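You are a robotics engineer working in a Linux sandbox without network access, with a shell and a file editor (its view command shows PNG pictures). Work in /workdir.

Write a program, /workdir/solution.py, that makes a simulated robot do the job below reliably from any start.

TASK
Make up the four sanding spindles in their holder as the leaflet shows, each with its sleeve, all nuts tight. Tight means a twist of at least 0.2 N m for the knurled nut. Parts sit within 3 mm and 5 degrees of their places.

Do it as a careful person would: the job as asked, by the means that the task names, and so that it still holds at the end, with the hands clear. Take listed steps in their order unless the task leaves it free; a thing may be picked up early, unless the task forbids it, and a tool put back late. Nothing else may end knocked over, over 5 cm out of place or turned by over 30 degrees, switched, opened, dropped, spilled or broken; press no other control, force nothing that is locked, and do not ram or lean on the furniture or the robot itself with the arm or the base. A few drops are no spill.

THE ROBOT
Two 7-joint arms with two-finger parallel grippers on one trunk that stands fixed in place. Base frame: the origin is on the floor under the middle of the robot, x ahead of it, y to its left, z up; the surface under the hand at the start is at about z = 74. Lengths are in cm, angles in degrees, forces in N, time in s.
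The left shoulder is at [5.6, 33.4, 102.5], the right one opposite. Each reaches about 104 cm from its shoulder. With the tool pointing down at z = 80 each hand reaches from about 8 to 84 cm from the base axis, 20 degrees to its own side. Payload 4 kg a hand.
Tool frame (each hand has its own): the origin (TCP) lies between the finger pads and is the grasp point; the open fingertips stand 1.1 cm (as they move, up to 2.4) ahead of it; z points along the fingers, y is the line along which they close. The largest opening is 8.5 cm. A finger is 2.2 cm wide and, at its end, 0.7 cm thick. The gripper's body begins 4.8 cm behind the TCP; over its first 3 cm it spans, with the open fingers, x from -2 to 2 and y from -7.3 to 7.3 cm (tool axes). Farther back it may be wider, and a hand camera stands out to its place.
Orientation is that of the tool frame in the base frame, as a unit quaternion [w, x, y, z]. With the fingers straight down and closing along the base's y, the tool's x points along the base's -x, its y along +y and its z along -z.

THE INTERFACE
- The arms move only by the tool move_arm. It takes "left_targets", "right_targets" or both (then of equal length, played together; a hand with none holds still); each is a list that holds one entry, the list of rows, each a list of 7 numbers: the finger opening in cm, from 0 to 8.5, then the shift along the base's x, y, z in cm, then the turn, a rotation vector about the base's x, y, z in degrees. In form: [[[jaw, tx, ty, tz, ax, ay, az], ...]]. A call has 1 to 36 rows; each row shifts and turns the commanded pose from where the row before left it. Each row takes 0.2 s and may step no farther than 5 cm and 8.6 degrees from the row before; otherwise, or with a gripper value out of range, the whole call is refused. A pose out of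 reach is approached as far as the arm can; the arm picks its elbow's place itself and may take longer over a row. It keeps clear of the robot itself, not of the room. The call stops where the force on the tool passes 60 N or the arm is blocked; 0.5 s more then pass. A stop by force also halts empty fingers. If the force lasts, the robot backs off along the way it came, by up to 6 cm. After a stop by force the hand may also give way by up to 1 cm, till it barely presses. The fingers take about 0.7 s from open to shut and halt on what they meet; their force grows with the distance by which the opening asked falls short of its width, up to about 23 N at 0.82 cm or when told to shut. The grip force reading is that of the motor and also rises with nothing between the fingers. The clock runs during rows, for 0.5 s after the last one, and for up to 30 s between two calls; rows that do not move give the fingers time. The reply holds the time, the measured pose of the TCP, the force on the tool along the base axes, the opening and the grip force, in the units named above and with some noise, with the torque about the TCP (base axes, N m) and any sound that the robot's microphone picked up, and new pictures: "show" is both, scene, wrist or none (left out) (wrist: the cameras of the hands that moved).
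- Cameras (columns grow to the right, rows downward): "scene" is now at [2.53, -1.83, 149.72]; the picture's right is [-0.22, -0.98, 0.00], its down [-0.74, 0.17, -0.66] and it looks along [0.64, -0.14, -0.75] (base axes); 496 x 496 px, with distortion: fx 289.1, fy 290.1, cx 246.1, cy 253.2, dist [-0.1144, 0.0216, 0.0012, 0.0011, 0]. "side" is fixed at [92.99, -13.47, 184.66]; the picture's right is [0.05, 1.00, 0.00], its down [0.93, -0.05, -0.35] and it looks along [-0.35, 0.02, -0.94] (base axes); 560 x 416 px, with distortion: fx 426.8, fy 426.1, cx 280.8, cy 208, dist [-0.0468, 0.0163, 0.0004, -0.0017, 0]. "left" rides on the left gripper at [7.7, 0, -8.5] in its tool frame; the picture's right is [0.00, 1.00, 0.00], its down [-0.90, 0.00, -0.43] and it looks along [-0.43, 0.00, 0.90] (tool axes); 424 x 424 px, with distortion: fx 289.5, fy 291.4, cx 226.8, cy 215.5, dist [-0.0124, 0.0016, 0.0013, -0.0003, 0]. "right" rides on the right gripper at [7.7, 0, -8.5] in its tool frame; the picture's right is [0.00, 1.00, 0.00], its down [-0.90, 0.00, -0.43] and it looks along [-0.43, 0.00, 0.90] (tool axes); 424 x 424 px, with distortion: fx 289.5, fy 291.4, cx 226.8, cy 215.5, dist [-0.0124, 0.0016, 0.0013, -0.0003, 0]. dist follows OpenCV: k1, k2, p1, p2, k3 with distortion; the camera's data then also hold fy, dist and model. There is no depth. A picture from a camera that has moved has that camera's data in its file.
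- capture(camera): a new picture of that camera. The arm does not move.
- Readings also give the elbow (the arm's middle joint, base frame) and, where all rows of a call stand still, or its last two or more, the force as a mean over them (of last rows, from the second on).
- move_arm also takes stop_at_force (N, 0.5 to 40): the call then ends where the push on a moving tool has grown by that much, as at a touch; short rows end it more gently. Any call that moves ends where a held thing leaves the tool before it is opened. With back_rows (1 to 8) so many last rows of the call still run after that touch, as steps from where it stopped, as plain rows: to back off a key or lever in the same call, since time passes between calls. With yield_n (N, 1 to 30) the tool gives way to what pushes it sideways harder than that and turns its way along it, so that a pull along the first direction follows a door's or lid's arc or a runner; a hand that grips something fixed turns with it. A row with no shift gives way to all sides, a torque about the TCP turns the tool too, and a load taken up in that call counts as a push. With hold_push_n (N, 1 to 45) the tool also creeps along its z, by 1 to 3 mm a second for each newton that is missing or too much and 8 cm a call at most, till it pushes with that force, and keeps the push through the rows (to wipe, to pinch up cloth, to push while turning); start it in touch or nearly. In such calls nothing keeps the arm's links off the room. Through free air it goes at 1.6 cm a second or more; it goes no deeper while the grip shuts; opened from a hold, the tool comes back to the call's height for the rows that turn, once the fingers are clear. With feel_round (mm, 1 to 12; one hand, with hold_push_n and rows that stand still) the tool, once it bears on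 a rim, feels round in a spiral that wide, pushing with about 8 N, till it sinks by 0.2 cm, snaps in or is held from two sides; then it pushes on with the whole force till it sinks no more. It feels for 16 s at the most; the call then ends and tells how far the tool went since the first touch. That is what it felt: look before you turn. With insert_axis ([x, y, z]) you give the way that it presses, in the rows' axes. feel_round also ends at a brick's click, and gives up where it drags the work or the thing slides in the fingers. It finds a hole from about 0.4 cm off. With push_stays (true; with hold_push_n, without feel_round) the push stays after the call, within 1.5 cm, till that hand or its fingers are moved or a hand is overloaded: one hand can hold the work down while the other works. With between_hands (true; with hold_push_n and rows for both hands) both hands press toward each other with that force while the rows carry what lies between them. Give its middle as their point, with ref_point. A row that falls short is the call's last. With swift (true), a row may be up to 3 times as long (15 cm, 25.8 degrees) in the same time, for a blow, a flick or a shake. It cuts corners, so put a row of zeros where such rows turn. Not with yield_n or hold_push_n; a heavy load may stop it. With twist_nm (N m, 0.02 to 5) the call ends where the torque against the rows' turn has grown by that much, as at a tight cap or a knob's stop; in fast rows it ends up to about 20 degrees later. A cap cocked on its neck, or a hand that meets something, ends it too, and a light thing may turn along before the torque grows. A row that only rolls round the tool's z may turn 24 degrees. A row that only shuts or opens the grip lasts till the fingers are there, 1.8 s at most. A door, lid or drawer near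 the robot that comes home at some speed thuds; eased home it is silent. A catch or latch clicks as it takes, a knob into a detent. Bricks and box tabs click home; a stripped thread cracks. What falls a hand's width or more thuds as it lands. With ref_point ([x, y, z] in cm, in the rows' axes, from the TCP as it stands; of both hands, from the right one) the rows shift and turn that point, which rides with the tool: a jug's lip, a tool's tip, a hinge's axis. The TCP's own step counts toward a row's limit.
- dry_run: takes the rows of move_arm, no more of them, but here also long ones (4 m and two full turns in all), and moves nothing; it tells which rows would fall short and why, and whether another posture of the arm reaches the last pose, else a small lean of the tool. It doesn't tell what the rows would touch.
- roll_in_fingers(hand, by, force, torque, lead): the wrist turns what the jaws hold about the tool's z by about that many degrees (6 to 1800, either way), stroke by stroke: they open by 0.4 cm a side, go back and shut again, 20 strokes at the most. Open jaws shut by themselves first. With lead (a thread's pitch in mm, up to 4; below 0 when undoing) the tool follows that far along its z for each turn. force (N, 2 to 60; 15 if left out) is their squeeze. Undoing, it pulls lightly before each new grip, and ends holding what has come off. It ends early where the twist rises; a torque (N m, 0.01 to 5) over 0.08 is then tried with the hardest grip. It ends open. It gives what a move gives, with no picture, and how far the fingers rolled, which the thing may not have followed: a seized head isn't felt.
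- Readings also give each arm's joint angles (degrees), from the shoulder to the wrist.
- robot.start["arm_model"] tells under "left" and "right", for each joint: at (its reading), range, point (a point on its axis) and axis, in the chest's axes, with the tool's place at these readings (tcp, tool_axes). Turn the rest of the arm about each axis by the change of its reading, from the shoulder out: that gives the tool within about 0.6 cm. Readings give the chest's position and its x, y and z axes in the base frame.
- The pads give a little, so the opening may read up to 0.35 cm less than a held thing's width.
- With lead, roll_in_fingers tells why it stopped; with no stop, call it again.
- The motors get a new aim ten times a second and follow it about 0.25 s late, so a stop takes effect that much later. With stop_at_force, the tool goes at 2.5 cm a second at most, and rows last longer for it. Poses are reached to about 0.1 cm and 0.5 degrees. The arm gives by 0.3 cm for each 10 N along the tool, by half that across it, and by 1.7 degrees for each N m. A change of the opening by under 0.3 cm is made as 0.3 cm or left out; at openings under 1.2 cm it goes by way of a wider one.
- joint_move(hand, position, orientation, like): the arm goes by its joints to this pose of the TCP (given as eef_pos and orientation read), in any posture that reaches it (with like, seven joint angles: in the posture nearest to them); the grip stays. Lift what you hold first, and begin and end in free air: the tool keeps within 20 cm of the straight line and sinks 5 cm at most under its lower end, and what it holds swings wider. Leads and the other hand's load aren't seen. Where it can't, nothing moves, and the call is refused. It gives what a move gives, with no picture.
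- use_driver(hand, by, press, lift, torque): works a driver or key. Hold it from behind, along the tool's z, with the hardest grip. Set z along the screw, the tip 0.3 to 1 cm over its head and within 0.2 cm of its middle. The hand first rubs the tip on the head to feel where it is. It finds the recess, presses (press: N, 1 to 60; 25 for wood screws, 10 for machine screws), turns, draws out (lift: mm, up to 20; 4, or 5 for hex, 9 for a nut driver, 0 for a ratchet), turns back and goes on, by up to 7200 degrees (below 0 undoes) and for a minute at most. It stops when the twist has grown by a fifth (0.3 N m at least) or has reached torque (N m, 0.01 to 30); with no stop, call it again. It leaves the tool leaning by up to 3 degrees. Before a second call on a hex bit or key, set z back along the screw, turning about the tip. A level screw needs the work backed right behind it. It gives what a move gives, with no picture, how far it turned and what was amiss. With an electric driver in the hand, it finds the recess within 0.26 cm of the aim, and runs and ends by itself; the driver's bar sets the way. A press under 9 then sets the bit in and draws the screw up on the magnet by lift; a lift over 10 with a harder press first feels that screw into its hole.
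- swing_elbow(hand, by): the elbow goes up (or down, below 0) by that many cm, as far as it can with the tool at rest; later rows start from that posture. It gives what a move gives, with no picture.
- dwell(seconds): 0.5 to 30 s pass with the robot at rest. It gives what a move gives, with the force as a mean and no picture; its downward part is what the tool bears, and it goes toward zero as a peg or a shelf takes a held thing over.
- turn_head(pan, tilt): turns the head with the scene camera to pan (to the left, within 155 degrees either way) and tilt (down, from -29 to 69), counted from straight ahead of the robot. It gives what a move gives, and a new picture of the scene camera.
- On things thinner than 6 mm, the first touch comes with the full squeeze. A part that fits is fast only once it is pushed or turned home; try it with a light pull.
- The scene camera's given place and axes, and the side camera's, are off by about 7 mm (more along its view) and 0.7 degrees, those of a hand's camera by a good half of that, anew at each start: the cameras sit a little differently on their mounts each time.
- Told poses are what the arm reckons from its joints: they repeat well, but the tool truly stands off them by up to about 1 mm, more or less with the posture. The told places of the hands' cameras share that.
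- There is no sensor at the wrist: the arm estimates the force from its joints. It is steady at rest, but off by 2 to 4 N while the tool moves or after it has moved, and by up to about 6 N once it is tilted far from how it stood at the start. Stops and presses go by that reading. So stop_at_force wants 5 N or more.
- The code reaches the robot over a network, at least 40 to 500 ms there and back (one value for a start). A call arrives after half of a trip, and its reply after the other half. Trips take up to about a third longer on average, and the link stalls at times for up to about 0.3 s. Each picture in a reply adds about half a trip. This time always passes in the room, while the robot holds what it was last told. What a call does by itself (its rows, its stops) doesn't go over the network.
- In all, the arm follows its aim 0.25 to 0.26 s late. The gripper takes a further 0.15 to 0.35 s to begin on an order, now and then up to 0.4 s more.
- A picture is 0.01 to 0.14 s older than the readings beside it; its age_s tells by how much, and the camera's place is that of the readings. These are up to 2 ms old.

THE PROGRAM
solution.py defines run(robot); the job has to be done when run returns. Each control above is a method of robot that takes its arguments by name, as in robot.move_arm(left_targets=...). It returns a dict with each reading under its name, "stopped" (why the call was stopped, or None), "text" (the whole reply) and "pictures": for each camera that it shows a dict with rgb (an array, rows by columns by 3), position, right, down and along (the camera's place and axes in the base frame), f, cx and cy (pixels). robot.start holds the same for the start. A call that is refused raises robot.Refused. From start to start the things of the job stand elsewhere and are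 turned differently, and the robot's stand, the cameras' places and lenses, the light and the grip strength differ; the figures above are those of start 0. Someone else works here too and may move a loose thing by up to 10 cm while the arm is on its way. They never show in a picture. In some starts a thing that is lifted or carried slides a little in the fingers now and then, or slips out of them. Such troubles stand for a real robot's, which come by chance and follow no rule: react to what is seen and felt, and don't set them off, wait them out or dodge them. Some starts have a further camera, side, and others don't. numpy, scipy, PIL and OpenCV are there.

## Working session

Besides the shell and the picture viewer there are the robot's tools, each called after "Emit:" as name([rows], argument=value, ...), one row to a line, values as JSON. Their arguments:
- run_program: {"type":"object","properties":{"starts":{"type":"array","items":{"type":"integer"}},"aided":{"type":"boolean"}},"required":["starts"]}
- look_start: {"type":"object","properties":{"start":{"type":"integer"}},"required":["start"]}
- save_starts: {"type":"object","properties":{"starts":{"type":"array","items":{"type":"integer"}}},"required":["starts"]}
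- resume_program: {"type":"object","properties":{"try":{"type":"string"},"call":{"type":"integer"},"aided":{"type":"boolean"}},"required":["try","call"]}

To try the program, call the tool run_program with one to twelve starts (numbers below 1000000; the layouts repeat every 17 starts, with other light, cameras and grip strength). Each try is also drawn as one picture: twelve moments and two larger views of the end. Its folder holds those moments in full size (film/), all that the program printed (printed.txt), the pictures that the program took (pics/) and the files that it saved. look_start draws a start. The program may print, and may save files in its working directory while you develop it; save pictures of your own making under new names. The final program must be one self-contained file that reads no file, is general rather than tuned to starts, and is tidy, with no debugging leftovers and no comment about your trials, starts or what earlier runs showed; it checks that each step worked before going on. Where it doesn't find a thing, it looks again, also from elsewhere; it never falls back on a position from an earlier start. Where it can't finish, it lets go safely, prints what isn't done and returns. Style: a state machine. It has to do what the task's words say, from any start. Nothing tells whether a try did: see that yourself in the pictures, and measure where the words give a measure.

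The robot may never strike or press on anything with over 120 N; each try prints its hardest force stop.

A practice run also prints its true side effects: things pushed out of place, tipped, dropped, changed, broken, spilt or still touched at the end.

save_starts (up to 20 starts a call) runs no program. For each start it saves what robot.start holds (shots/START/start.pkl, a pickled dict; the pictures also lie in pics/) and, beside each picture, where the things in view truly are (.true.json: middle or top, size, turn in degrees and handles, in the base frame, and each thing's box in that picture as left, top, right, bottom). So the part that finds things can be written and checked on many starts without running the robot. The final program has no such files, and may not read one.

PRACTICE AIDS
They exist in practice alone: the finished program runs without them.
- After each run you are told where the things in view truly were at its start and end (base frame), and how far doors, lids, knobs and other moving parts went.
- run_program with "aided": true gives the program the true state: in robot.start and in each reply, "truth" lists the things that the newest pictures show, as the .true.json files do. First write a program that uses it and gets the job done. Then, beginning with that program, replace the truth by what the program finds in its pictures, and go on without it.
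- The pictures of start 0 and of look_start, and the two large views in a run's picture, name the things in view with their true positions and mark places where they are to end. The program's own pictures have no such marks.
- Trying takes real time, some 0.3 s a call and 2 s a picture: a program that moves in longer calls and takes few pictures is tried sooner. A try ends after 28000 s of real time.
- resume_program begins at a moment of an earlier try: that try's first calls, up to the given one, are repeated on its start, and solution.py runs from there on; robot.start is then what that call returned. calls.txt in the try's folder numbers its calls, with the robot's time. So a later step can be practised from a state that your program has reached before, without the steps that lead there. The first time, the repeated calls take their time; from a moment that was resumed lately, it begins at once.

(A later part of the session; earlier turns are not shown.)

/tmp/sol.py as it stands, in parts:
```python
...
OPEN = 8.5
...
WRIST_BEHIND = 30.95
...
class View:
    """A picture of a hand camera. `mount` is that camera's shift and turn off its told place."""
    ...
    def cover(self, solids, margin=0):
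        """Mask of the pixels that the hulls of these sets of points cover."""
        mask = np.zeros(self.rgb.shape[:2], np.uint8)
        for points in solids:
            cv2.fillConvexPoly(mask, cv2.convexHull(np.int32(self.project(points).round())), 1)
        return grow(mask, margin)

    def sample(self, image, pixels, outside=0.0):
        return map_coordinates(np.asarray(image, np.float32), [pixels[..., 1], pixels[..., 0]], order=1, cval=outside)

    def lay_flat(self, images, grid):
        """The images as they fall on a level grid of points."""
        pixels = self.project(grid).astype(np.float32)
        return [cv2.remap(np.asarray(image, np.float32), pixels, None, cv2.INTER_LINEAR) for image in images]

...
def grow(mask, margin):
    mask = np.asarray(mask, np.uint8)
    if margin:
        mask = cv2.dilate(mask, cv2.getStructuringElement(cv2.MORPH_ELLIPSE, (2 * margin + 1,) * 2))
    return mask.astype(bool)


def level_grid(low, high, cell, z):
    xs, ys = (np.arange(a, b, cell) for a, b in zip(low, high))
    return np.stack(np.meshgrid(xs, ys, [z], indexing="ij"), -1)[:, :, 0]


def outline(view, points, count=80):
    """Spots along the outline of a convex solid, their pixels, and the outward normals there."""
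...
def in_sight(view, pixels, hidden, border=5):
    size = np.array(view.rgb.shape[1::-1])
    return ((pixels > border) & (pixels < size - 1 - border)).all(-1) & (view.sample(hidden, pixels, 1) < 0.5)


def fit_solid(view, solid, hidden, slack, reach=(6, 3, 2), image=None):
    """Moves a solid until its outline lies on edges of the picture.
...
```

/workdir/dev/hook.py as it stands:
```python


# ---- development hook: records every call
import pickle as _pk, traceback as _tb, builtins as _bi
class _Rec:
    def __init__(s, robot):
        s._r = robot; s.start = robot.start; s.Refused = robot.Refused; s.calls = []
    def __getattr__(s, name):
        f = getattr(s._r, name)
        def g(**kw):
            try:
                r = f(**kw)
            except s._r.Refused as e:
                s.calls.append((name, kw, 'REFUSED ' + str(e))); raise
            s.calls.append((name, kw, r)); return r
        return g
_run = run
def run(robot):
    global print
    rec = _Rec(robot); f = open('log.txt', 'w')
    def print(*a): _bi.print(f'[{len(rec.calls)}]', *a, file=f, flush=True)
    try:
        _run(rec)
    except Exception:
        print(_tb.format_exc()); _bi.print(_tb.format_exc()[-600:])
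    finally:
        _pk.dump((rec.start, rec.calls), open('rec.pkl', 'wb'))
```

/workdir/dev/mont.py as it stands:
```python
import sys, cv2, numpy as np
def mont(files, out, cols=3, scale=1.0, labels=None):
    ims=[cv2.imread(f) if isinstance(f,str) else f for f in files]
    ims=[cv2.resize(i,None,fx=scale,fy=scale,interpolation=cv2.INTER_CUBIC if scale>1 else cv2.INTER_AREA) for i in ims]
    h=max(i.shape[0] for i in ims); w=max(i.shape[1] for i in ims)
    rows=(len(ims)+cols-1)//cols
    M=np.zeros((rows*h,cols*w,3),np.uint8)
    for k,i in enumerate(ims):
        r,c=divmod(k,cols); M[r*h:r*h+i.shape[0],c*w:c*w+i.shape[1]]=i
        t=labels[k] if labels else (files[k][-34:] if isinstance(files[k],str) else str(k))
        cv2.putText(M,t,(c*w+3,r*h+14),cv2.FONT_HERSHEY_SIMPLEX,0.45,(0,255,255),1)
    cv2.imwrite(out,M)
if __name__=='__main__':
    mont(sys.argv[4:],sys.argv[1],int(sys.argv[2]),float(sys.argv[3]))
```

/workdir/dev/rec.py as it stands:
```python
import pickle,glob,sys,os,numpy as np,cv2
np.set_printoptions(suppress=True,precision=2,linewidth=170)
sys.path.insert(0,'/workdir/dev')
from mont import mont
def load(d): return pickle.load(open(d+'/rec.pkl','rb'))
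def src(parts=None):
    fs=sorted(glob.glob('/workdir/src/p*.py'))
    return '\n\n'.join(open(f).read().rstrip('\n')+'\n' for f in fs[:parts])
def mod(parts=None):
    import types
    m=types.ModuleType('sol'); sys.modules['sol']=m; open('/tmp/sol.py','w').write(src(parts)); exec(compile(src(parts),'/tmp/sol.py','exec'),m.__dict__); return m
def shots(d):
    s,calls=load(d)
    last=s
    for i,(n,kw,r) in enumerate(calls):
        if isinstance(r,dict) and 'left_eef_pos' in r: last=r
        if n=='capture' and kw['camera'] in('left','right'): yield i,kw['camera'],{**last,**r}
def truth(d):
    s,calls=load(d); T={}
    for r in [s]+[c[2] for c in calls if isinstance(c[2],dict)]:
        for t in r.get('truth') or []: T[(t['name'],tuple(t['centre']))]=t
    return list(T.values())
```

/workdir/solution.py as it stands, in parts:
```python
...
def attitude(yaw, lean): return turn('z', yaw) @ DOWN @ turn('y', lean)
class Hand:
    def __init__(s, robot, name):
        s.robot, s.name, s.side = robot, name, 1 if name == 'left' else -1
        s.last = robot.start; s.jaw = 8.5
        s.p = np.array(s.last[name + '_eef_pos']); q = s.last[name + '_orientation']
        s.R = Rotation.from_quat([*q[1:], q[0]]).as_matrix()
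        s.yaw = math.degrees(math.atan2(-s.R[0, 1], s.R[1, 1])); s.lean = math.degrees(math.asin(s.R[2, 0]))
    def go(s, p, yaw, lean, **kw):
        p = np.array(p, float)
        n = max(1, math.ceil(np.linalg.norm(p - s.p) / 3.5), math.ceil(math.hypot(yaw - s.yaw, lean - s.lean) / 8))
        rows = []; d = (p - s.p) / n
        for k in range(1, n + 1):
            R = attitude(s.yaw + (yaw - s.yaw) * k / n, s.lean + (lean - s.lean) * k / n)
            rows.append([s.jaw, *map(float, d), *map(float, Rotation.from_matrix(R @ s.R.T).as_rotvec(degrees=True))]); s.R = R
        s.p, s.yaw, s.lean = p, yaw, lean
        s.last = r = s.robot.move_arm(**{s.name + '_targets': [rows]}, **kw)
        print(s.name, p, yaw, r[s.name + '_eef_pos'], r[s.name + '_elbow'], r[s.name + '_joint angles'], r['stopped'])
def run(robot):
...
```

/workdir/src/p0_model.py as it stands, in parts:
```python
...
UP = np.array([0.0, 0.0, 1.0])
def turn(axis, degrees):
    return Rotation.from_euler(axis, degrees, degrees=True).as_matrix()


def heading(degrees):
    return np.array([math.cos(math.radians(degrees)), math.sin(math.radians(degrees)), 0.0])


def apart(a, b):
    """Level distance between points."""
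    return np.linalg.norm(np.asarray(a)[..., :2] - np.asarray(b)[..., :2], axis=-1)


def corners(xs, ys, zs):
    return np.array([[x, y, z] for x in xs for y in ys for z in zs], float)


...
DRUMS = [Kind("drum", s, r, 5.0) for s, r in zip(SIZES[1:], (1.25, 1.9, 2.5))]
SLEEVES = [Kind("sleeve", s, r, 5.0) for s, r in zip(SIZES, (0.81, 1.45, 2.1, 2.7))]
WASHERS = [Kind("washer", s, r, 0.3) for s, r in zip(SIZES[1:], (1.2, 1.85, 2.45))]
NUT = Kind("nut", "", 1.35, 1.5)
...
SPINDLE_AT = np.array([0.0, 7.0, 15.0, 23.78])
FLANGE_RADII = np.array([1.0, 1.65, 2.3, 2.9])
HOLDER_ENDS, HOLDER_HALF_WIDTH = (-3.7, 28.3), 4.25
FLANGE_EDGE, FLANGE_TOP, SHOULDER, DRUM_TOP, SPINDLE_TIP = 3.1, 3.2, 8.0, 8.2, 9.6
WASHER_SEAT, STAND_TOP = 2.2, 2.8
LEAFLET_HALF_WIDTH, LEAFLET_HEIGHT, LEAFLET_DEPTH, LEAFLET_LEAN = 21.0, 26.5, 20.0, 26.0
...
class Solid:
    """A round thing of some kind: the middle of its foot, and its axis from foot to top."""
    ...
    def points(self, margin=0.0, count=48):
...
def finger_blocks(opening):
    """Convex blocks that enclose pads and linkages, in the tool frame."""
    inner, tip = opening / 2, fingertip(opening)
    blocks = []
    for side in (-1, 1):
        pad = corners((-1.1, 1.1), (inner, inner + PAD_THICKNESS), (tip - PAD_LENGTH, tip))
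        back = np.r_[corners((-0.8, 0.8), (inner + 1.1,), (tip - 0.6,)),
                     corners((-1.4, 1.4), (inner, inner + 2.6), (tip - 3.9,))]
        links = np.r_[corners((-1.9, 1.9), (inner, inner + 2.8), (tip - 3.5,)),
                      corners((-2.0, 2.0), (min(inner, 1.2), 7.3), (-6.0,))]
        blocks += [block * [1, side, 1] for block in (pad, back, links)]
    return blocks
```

View /workdir/dev/m.png

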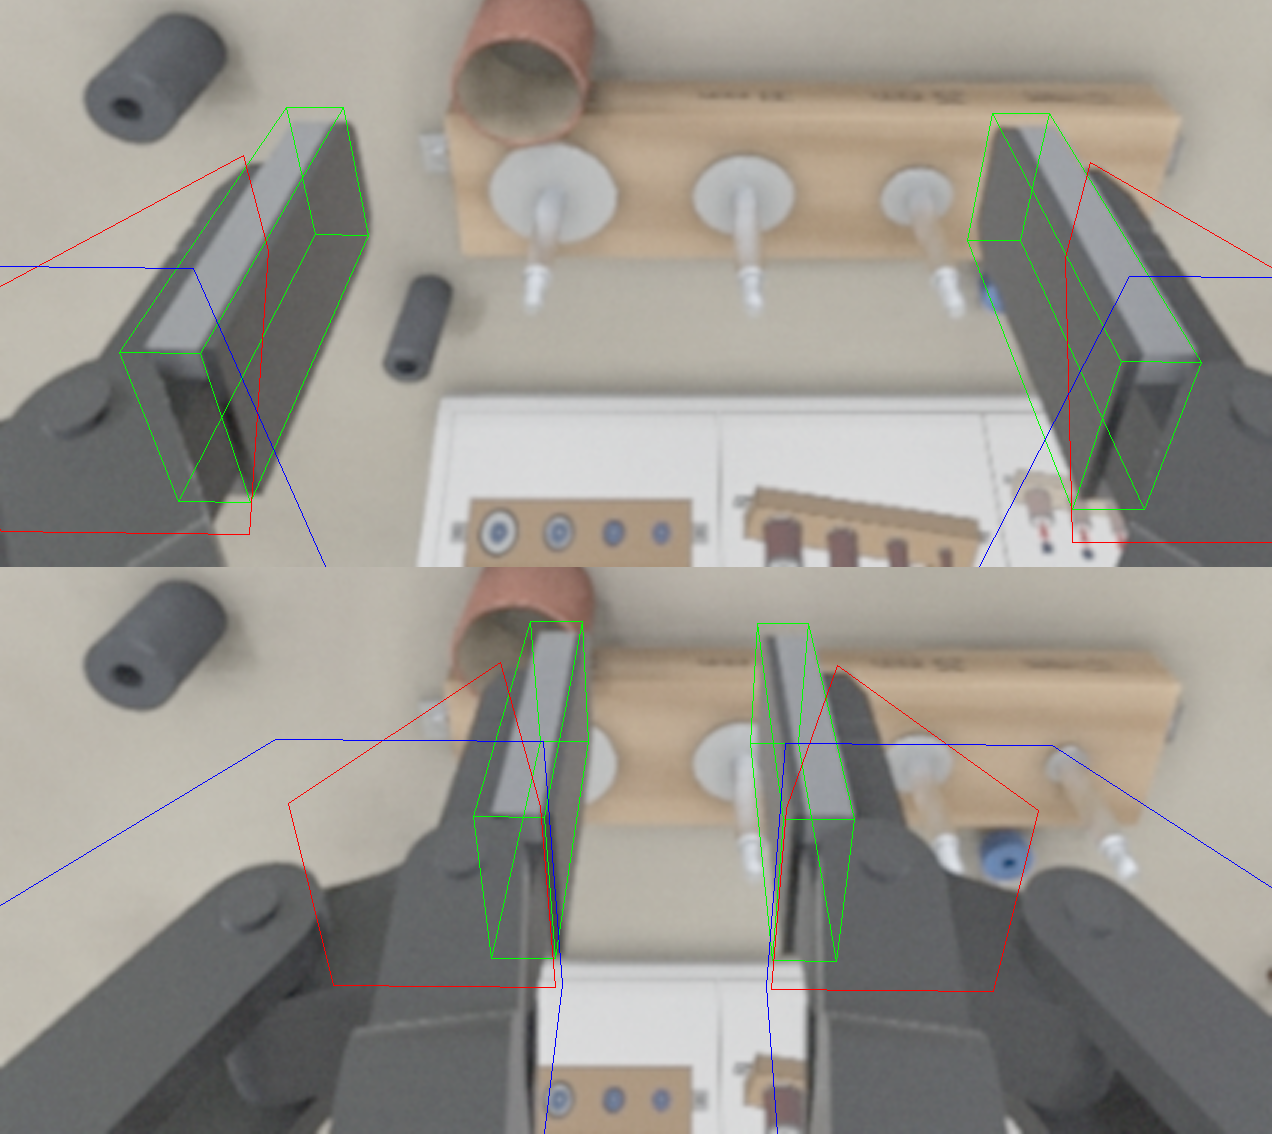

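```bash
cd /workdir && python3 - <<'EOF'
s=open('src/p0_model.py').read()
a=s.index("        back = np.r_["); b=s.index("        blocks +=")
s=s[:a]+"""        back = corners((-0.8, 0.8), (inner + 0.3, inner + 1.4), (tip - 4.5, tip - 0.6))
        links = np.r_[corners((-1.3, 1.3), (inner + 0.1, inner + 1.6), (tip - 3.9,)),
                      corners((-1.5, 1.5), (inner + 0.1, inner + 3.2), (tip - 4.8,)),
                      corners((-2.0, 2.0), (min(inner, 1.5), 7.3), (-6.5,))]
"""+s[b:]
open('src/p0_model.py','w').write(s)
EOF
cat > src/p2_find.py <<'EOF'
# ---------------------------------------------------------------- finding things in pictures

MAP_LOW, MAP_HIGH = np.array([15.0, -100.0]), np.array([110.0, 60.0])


@dataclass
class Frame:
    """A place on the table and a direction: `origin` lies on the table top, x points along `yaw`."""
    origin: np.ndarray
    yaw: float

    def to_base(self, points):
        return self.origin + np.asarray(points, float) @ turn("z", self.yaw).T

    def from_base(self, points):
        return (np.asarray(points, float) - self.origin) @ turn("z", self.yaw)


def match_pattern(views, masks, z, pattern, size):
    """Best place and turn of a level pattern at height z in the views, with its score of up to 1.

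    `masks(view)` gives boolean images; `pattern(u, v)` gives as many images of weights.
    """
    cell = 0.33
    grid = level_grid(MAP_LOW, MAP_HIGH, cell, z)
    flats = np.array([view.lay_flat([~view.fingers, *(m & ~view.fingers for m in masks(view))], grid)
                      for view in views]).sum(0)
    half = int(size / cell)
    layers = [np.pad(layer / np.maximum(flats[0], 1), half) for layer in flats[1:]]
    offsets = np.mgrid[-half:half + 1, -half:half + 1] * cell

    def attempt(yaw):
        c, s, _ = heading(yaw)
        weights = pattern(c * offsets[0] + s * offsets[1], c * offsets[1] - s * offsets[0])
        score = sum(cv2.matchTemplate(layer, np.float32(w), cv2.TM_CCORR) for layer, w in zip(layers, weights))
        best = np.unravel_index(score.argmax(), score.shape)
        return score[best] / sum(w[w > 0].sum() for w in weights), yaw, best

    _, rough, _ = max(attempt(yaw) for yaw in range(-180, 180, 5))
    score, yaw, best = max(attempt(yaw) for yaw in np.arange(rough - 3, rough + 3.1, 0.5))
    return Frame(grid[best].copy(), yaw), score


def find_holder(views, table):
    """The holder's frame: the origin lies under the thin spindle, x points to the large one."""
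    middle = sum(HOLDER_ENDS) / 2

    def pattern(u, v):
        u = u + middle
        gap = np.min([np.hypot(u - at, v) - r for at, r in zip(SPINDLE_AT, FLANGE_RADII)], axis=0)
        block = (u > HOLDER_ENDS[0]) & (u < HOLDER_ENDS[1]) & (np.abs(v) < HOLDER_HALF_WIDTH)
        return [(block & (gap > 0)) - 2.0 * (gap < 0), 3.0 * (gap < 0) - 1.0 * (gap > 0) * (np.abs(v) < 5)]

    frame, score = match_pattern(views, lambda view: (view.wood, view.pale), table + FLANGE_EDGE, pattern, 17)
    return Frame(frame.to_base([-middle, 0, -FLANGE_EDGE]), frame.yaw) if score > 0.55 else None


def find_leaflet(views, table):
    """The leaflet's frame: the origin is the middle of its front edge, x points to its back."""
    def pattern(u, v):
        span = np.abs(v) < LEAFLET_HALF_WIDTH
        edge = span & (u > 0) & (u < 1.5)
        before = (u > -1.5) & (u < 0) & span
        beside = (u > -1.5) & (u < 1.0) & ~span & (np.abs(v) < LEAFLET_HALF_WIDTH + 3)
        return [1.0 * edge + 0.1 * (span & (u > 1.5) & (u < 8)) - before - beside, 0.3 * (before | beside)]

    frame, score = match_pattern(views, lambda view: (view.paper, view.table), table, pattern, 25)
    return frame if score > 0.4 else None


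def part_masks(view):
    """Pixels that may belong to drums or sleeves, to nuts and to washers."""
    tall = view.dark | view.red | (view.wood & grow(view.red | view.dark, 2))
    return {"tall": tall, "nut": view.blue, "washer": view.pale & ~grow(view.blue, 3)}


def fill_holes(mask, largest):
    count, labels, stats, _ = cv2.connectedComponentsWithStats(np.uint8(~mask), connectivity=4)
    return mask | (stats[:, cv2.CC_STAT_AREA] < largest)[labels]


def inscribed(view, mask, table, heights, reach=45.0):
    """Places and radii of the widest upright cylinders between two heights that fit into the mask."""
    above = view.eye[2] - table
    cell, reach = above / 400, min(reach, 1.3 * above)
    low = view.eye[:2] - reach
    grid = level_grid(low, low + 2 * reach, cell, table)
    flat = fill_holes(view.lay_flat([mask], grid)[0] > 0.5, (6.0 / cell) ** 2)
    room = cv2.distanceTransform(np.uint8(flat), cv2.DIST_L2, 5) * cell
    radius = np.inf
    for height in heights:
        scale = above / (above - height)
        shift = (1 - scale) * reach / cell
        radius = np.minimum(radius, cv2.warpAffine(room, np.array([[scale, 0, shift], [0, scale, shift]]), room.shape[::-1],
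                                                   flags=cv2.INTER_LINEAR | cv2.WARP_INVERSE_MAP) / scale)
    radius = cv2.GaussianBlur(radius, (0, 0), 1)
    peaks = np.argwhere((radius > 0.45) & (radius < 3.3) & (radius == maximum_filter(radius, int(1.5 / cell))))
    found = []
    for i, j in sorted(peaks, key=lambda p: -radius[tuple(p)]):
        if all(apart(grid[i, j], place) > r for place, r in found):
            found.append((grid[i, j], radius[i, j]))
    return found


def colour_fits(view, solid, hidden):
    """Whether the pixels just inside and outside the outline look like this part on the bench."""
    _, pixels, normals = outline(view, solid.points())
    seen = in_sight(view, pixels, hidden)
    if seen.sum() < 8:
        return False
    inside, outside = (pixels - 1.5 * normals)[seen], (pixels + 5 * normals)[seen]
    family = solid.kind.family
    if view.sample(view.table | view.wood, outside).mean() < 0.45:
        return False
    if family in ("drum", "sleeve"):
        reddish = np.median(view.sample(view.redness, inside)) > 0.16
        return reddish if family == "sleeve" else not reddish and view.sample(view.dark, inside).mean() > 0.7
    return view.sample(view.blue if family == "nut" else view.pale, inside).mean() > 0.6


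def find_upright(view, table, hidden):
    """The parts that stand upright in a picture, on the table or (washers) on their stand."""
    masks = {name: mask & ~hidden for name, mask in part_masks(view).items()}
    searches = [(masks["tall"], (0.0, 5.0), 0.0, (DRUMS, SLEEVES)), (masks["nut"], (0.5, 1.5), 0.0, ([NUT],)),
                (masks["washer"], (WASHER_SEAT + 0.3,), WASHER_SEAT, (WASHERS,)), (masks["washer"], (0.3,), 0.0, (WASHERS,))]
    found = []
    for mask, heights, seat, families in searches:
        for place, radius in inscribed(view, mask, table, heights):
            for kinds in families:
                kind = min(kinds, key=lambda k: abs(k.radius - radius))
                if abs(kind.radius - radius) > 0.6:
                    continue
                solid = Solid(kind, place + seat * UP, grown=radius - kind.radius)
                solid = fit_solid(view, solid, hidden, (0.5, 0.5, 0, 0, 0, 0.5), (4, 3, 2))
                radius_seen = kind.radius + solid.grown
                kind = min(kinds, key=lambda k: abs(k.radius - radius_seen))
                solid = replace(solid, kind=kind, grown=radius_seen - kind.radius)
                if (abs(solid.grown) < 0.25 and solid.support > 0.6 and solid.visible > 0.55
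                        and colour_fits(view, solid, hidden)
                        and (kind.family != "washer" or on_stand(view, solid) == (seat > 0))):
                    found.append(solid)
    kept = []
    for solid in sorted(found, key=lambda s: -s.support * s.visible * s.kind.radius):
        if all(apart(solid.foot, other.foot) > 0.8 * (solid.kind.radius + other.kind.radius) for other in kept):
            kept.append(solid)
    return kept


def on_stand(view, washer):
    _, pixels, normals = outline(view, washer.points())
    return view.sample(view.wood, pixels + 4 * normals).mean() > 0.15
EOF
cat > dev/v3.py <<'EOF'
from rec import *
import time
S=mod()
for d in sys.argv[1:]:
    t0=time.time()
    vs=[S.View(r['pictures'][h],r[h+'_eef_pos'],r[h+'_opening'],np.zeros(6)) for i,h,r in shots(d)][:5]
    t1=time.time(); H=S.find_holder(vs,74); L=S.find_leaflet(vs,74); t2=time.time()
    T=truth(d)
    print(d,H,L,[(t['centre'],t['yaw']) for t in T if 'leaf' in t['name']])
    seen={}
    for k,v in enumerate(vs):
        bl=[H.to_base(S.corners(S.HOLDER_ENDS,(-4.25,4.25),(0,3.1)))]
        if L: bl.append(L.to_base(np.r_[S.corners((0,20),(-21,21),(0,)),S.corners((13,),(-21,21),(26.5,))]))
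        hid=v.fingers|v.cover(bl,1)
        for s in S.find_upright(v,74,hid):
            t=min((t for t in T if 'stand' not in t['name']),key=lambda t:S.apart(t['centre'],s.foot)); e=S.apart(t['centre'],s.foot)
            ok=e<1.5 and s.kind.family in t['name'] and s.kind.size in t['name']
            if ok: seen.setdefault((t['name'],tuple(t['centre'])),[]).append(f'{s.grown:+.2f}/{s.support:.2f}/{s.visible:.1f}')
            else: print('   FALSE',k,s.kind,s.foot,s.grown,s.support,s.visible,t['name'],e)
    for t in T:
        if 'stand' in t['name'] or 'leaf' in t['name']: continue
        o=seen.get((t['name'],tuple(t['centre'])))
        if not o or os.environ.get('V'): print('  ',t['name'],t['centre'],o)
    if os.environ.get('V'): print(t1-t0,t2-t1,time.time()-t2)
EOF
V=1 python3 dev/v3.py runs/007_start{0,1,2}
```

```text
runs/007_start0 Frame(origin=array([62.52, -2.23, 74.  ]), yaw=np.float64(-90.0)) Frame(origin=array([ 82.32, -30.04,  74.  ]), yaw=np.float64(10.0)) [([91.6, -27.4, 87.3], -80.0)]
   FALSE 2 large washer [65.1 32.7 74. ] 0.09360908035238946 1.0 0.825 large washer 1.9705533322890003
   FALSE 2 small washer [62.85  3.8  76.2 ] 0.03928953773552468 0.6875 1.0 medium washer 15.03721367283712
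   thin sanding sleeve [52.8, -11.8, 76.5] ['-0.04/0.94/1.0', '-0.02/1.00/1.0', '-0.09/0.84/1.0']
   small sanding sleeve [63.2, -38.7, 76.5] ['-0.01/0.93/1.0', '-0.08/0.85/1.0']
   small rubber drum [55.6, -63.7, 76.5] ['-0.03/1.00/1.0']
   small washer [64.1, 24.6, 76.3] ['+0.03/1.00/1.0', '-0.02/1.00/1.0']
   medium sanding sleeve [73.1, -28.2, 76.5] None
   medium rubber drum [68.9, -62.1, 76.5] ['+0.01/1.00/1.0']
   medium washer [63.9, 18.8, 76.3] ['+0.03/1.00/1.0', '+0.00/1.00/1.0']
   large sanding sleeve [48.2, -26.0, 76.5] None
   large rubber drum [73.1, -36.5, 76.5] ['-0.01/1.00/1.0', '+0.01/1.00/1.0', '-0.01/1.00/0.7']
   large washer [64.3, 30.9, 76.3] ['+0.03/1.00/1.0']
   knurled nut [72.0, -20.8, 74.7] ['-0.05/0.99/1.0', '-0.04/0.93/1.0', '-0.02/0.85/1.0']
   knurled nut [78.3, 15.3, 74.7] ['-0.04/1.00/1.0', '-0.04/0.95/1.0', '-0.03/0.88/1.0']
   knurled nut [52.6, 29.6, 74.7] ['+0.04/0.97/1.0', '-0.04/1.00/1.0']
   knurled nut [44.9, 3.3, 74.7] ['+0.02/0.89/1.0']
0.24524521827697754 1.976151704788208 4.682260990142822
runs/007_start1 Frame(origin=array([67.8 , -7.51, 74.  ]), yaw=np.float64(-90.0)) None []
   FALSE 2 small washer [67.18 -1.15 76.2 ] 0.02046861001742295 0.775 1.0 knurled nut 10.350161122135574
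   FALSE 3 small washer [ 67.42 -36.99  76.2 ] 0.001951941844950733 0.6451612903225806 0.775 small rubber drum 8.667980738680114
   thin sanding sleeve [53.6, 11.1, 76.5] ['-0.04/0.94/1.0', '-0.04/0.86/1.0', '+0.01/0.97/1.0']
   small sanding sleeve [76.4, -41.5, 76.5] ['-0.01/0.89/1.0', '+0.02/0.89/1.0']
   small rubber drum [69.5, -45.4, 76.5] ['-0.01/1.00/1.0', '-0.00/1.00/1.0']
   small washer [70.1, 16.4, 76.3] ['-0.02/1.00/1.0', '-0.04/1.00/1.0', '-0.04/1.00/1.0']
   medium sanding sleeve [56.9, -25.4, 76.5] ['+0.03/0.82/1.0', '+0.01/0.90/1.0']
   medium rubber drum [78.2, -29.9, 76.5] ['-0.01/1.00/0.7', '-0.00/1.00/1.0', '-0.00/1.00/1.0']
   medium washer [69.3, 10.7, 76.3] ['-0.04/1.00/1.0', '-0.03/1.00/1.0', '-0.04/1.00/1.0']
   large sanding sleeve [67.3, -56.5, 76.5] None
   large rubber drum [84.3, -65.7, 76.5] ['-0.01/1.00/0.7']
   large washer [71.0, 22.7, 76.3] ['-0.00/1.00/1.0', '-0.07/0.99/1.0']
   knurled nut [76.1, -6.4, 74.7] ['-0.05/0.96/1.0', '-0.03/0.99/1.0', '-0.02/1.00/1.0']
   knurled nut [74.6, -23.6, 74.7] ['-0.01/0.90/0.9', '+0.09/0.79/0.9']
   knurled nut [46.9, 5.5, 74.7] ['-0.02/0.95/1.0']
   knurled nut [86.1, 9.2, 74.7] ['-0.04/1.00/1.0', '-0.07/1.00/1.0', '-0.03/0.94/1.0']
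0.15880727767944336 1.9911167621612549 5.787053346633911
runs/007_start2 Frame(origin=array([52.95, -6.19, 74.  ]), yaw=np.float64(-90.0)) Frame(origin=array([ 71.43, -21.46,  74.  ]), yaw=np.float64(-7.0)) [([80.2, -23.9, 87.3], -96.0)]
   FALSE 0 small washer [ 52.9 -35.6  74. ] 0.06299247002902564 0.8035714285714286 0.7 large rubber drum 6.584126040686386
   FALSE 2 small washer [53.66 -1.27 76.2 ] 0.020349677437357272 0.7037037037037037 0.675 knurled nut 5.637369399402626
   FALSE 3 small washer [ 53.33 -35.79  76.2 ] 0.07695563035608943 0.7230769230769231 0.8125 large rubber drum 6.164759295020707
   thin sanding sleeve [63.2, 16.5, 76.5] ['-0.11/0.88/1.0', '-0.03/0.88/1.0', '+0.04/0.95/0.7']
   small sanding sleeve [72.0, -60.8, 76.5] ['-0.08/0.78/1.0', '+0.01/0.94/0.8']
   small rubber drum [61.3, -55.9, 76.5] ['-0.02/1.00/1.0', '-0.01/1.00/1.0']
   small washer [52.4, 21.2, 76.3] ['+0.09/1.00/1.0', '+0.01/1.00/1.0']
   medium sanding sleeve [34.2, -28.5, 76.5] ['+0.00/0.94/1.0', '-0.01/0.85/0.9']
   medium rubber drum [50.4, -61.0, 76.5] ['+0.00/1.00/1.0', '-0.02/1.00/0.8']
   medium washer [51.6, 15.4, 76.3] ['+0.08/1.00/1.0', '+0.08/1.00/1.0', '-0.01/0.99/1.0']
   large sanding sleeve [44.5, -19.9, 76.5] ['+0.00/0.88/1.0']
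   large rubber drum [57.3, -40.5, 76.5] ['+0.01/0.91/0.9', '+0.03/1.00/1.0']
   large washer [53.3, 27.4, 76.3] ['+0.11/1.00/1.0', '+0.01/0.99/1.0']
   knurled nut [32.2, -7.1, 74.7] ['-0.03/1.00/1.0', '-0.02/1.00/1.0']
   knurled nut [59.2, -0.2, 74.7] ['-0.03/1.00/1.0', '+0.00/0.84/1.0', '+0.07/0.75/1.0']
   knurled nut [64.6, -1.2, 74.7] ['-0.04/0.95/1.0', '+0.04/1.00/1.0', '+0.04/0.88/1.0']
   knurled nut [33.0, 12.8, 74.7] ['-0.02/1.00/1.0', '-0.02/0.97/1.0']
0.26065897941589355 2.301316261291504 4.486366271972656
```

```bash
cd /workdir && python3 - <<'EOF'
import sys; sys.path.insert(0,'dev')
from rec import *
s,c=load('runs/007_start15')
for k in (2,4):
    print([ (a,b) for a,b in c[k][2].items() if not a.startswith(('left_','right_','chest','head','text','truth','pict'))])
    print([l for l in c[k][2]['text'].split('\n') if not l.startswith(('left_','right_','chest','head','t:'))])
print(s['arm_model']['right']['point'][:2])
EOF
```

```text
[('stopped', None), ('t', 7.4), ('left hand out of reach, approached as far as the arm can', 'row 8 (row 8: joint 6, 7 at its end (1 is at the shoulder); short by 0.9 cm and 8.0 degrees)'), ("left joints allow a turn about the tool's z of", [360.0, 0.0])]
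['left hand out of reach, approached as far as the arm can: row 8 (row 8: joint 6, 7 at its end (1 is at the shoulder); short by 0.9 cm and 8.0 degrees)', "left joints allow a turn about the tool's z of: [360.0, 0.0]"]
[('stopped', None), ('t', 8.2), ('left hand out of reach, approached as far as the arm can', 'row 1 (row 1: joint 6, 7 at its end (1 is at the shoulder); short by 2.8 cm and 0.0 degrees)'), ("left joints allow a turn about the tool's z of", [360.0, 0.0])]
['left hand out of reach, approached as far as the arm can: row 1 (row 1: joint 6, 7 at its end (1 is at the shoulder); short by 2.8 cm and 0.0 degrees)', "left joints allow a turn about the tool's z of: [360.0, 0.0]"]
[[6.0, -33.0, -12.84], [6.36, -33.4, 0.0]]
```

```bash
cd /workdir && cat > src/p3_hand.py <<'EOF'
# ---------------------------------------------------------------- the arms

class Trouble(Exception):
    """A step did not go as it should."""


@dataclass(frozen=True)
class Pose:
    """A pose of the TCP. The yaw is not wrapped, so it also tells how far the wrist is wound."""
    at: np.ndarray
    yaw: float
    lean: float = 0.0

    @property
    def axes(self):
        return attitude(self.yaw, self.lean)

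    @property
    def wrist(self):
        return self.at - WRIST_BEHIND * self.axes[:, 2]

    def at_height(self, z):
        return replace(self, at=np.array([*self.at[:2], z]))

    def towards(self, other, share):
        return Pose(*(a + (b - a) * share for a, b in ((self.at, other.at), (self.yaw, other.yaw), (self.lean, other.lean))))


class Link:
    """The robot with its latest readings."""

    def __init__(self, robot):
        self.robot, self.reply = robot, robot.start

    def call(self, control, **arguments):
        self.reply = getattr(self.robot, control)(**arguments)
        return self.reply


class Hand:
    """One arm. Rows are steps from the commanded pose, so that pose is kept track of here."""

    def __init__(self, link, name):
        self.link, self.name = link, name
        self.side = 1 if name == "left" else -1
        self.shoulder = np.array(link.reply["chest position"]) + [5.6, 33.4 * self.side, 0]
        self.mount = np.zeros(6)
        self.jaw = OPEN
        self.resync()

    def read(self, what):
        return self.link.reply[f"{self.name}_{what}"]

    @property
    def position(self):
        return np.array(self.read("eef_pos"), float)

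    @property
    def axes(self):
        w, x, y, z = self.read("orientation")
        return Rotation.from_quat([x, y, z, w]).as_matrix()

    @property
    def opening(self):
        return min(max(self.read("opening"), 0.0), OPEN + 0.1)

    @property
    def pose(self):
        axes = self.axes
        yaw = math.degrees(math.atan2(-axes[0, 1], axes[1, 1]))
        by_joint = self.yaw_at(self.position, 165 - self.read("joint angles")[6])
        return Pose(self.position, yaw + 360 * round((by_joint - yaw) / 360), math.degrees(math.asin(axes[2, 0])))

    def yaw_at(self, point, winding):
        """The yaw at which the wrist is wound so far; at 180 the camera is on the side away from the shoulder."""
        dx, dy = point[:2] - self.shoulder[:2]
        return math.degrees(math.atan2(dy, dx)) + self.side * winding

    def winding(self, pose):
        return self.side * (pose.yaw - self.yaw_at(pose.at, 0))

    def reaches(self, pose):
        return 26.5 < np.linalg.norm(pose.wrist - self.shoulder) < 71.3 and 20 < self.winding(pose) < 320

    def resync(self):
        self.aim, self.aim_axes = self.position, self.axes

    def send(self, rows, **options):
        """Plays rows of shift and turn; True if they ran to their end."""
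        for first in range(0, len(rows), 36):
            batch = rows[first:first + 36]
            targets = {f"{self.name}_targets": [[[float(self.jaw), *map(float, row)] for row in batch]]}
            reply = self.link.call("move_arm", **targets, **options)
            if reply["stopped"] or "out of reach" in reply["text"]:
                self.resync()
                return False
            for row in batch:
                self.aim = self.aim + row[:3]
                self.aim_axes = Rotation.from_rotvec(row[3:], degrees=True).as_matrix() @ self.aim_axes
        return True

    def go(self, *poses, step=3.0, **options):
        """Goes in straight lines through the poses; True if it got there."""
        rows, here, axes = [], replace(self.pose, at=self.aim), self.aim_axes
        for goal in poses:
            swing = math.hypot(goal.yaw - here.yaw, goal.lean - here.lean)
            count = max(1, math.ceil(np.linalg.norm(goal.at - here.at) / step), math.ceil(swing / 7))
            for k in range(1, count + 1):
                next_axes = here.towards(goal, k / count).axes
                rows.append(np.r_[(goal.at - here.at) / count, Rotation.from_matrix(next_axes @ axes.T).as_rotvec(degrees=True)])
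                axes = next_axes
            here = goal
        return self.send(rows, **options)

    def shift(self, by, step=3.0, **options):
        count = max(1, math.ceil(np.linalg.norm(by) / step))
        return self.send([np.r_[np.asarray(by, float) / count, 0, 0, 0]] * count, **options)

    def settle(self, pose, tolerance=0.04):
        """Takes out what the joints' friction leaves between the measured pose and this one."""
        for _ in range(4):
            off = pose.at - self.position
            twist = Rotation.from_matrix(pose.axes @ self.axes.T).as_rotvec(degrees=True)
            if np.linalg.norm(off * [1, 1, 0.4]) < tolerance and np.linalg.norm(twist[:2]) < 0.4:
                return
            if np.linalg.norm(off) > 1 or np.linalg.norm(twist) > 4 or not self.send([0.7 * np.r_[off, twist]]):
                raise Trouble(f"the {self.name} hand is not where it should be")

    def set_jaw(self, opening):
        self.jaw = min(opening, OPEN)
        self.shift(np.zeros(3))

    def lift_elbow(self):
        """Keeps the elbow above the line from shoulder to wrist, away from the room at the sides."""
        line = self.pose.wrist - self.shoulder
        sideways = np.cross(UP, line) / np.linalg.norm(line[:2])
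        if abs((np.array(self.read("elbow")) - self.shoulder) @ sideways) > 7:
            self.link.call("swing_elbow", hand=self.name, by=25)
            self.resync()

    def look(self):
        picture = self.link.robot.capture(camera=self.name)["pictures"][self.name]
        return View(picture, self.position, self.opening, self.mount)
EOF
cat > dev/s2.py <<'EOF'
def run(robot):
    link=Link(robot); L,R=Hand(link,'left'),Hand(link,'right'); views=[]
    def go(h,pose,look=True):
        ok=h.go(pose); e=h.read('elbow'); h.lift_elbow()
        print(h.name,ok,pose,h.position,e,h.read('elbow'),h.read('joint angles'))
        if look: views.append(h.look())
    def sv(h,y): go(h,Pose(np.array([58,y,106.]),180*h.side,28))
    print(L.pose,R.pose)
    sv(R,-60); sv(L,22); sv(L,2); go(L,Pose(np.array([28,29,110.]),180,0),False); sv(R,-36); sv(R,-12)
    H=find_holder(views,74); print(H)
    for h,u in ((R,12),(L,4)):
        c=H.to_base([u,0,18])
        if h is L: go(R,Pose(np.array([30,-45,110.]),-180,0),False); L.go(Pose(np.array([45,c[1]+8,100.]),L.yaw_at(c,180),20))
        for w in (220,300,130,45):
            for lean in (0,15,30):
                p=Pose(c,h.yaw_at(c,w),lean)
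                if h.reaches(p): go(h,p); break
EOF
(python3 -c "
import sys; sys.path.insert(0,'dev')
from rec import *
print(src(4))"; cat dev/s2.py dev/hook.py) > solution.py
```

```text
(no output)
```

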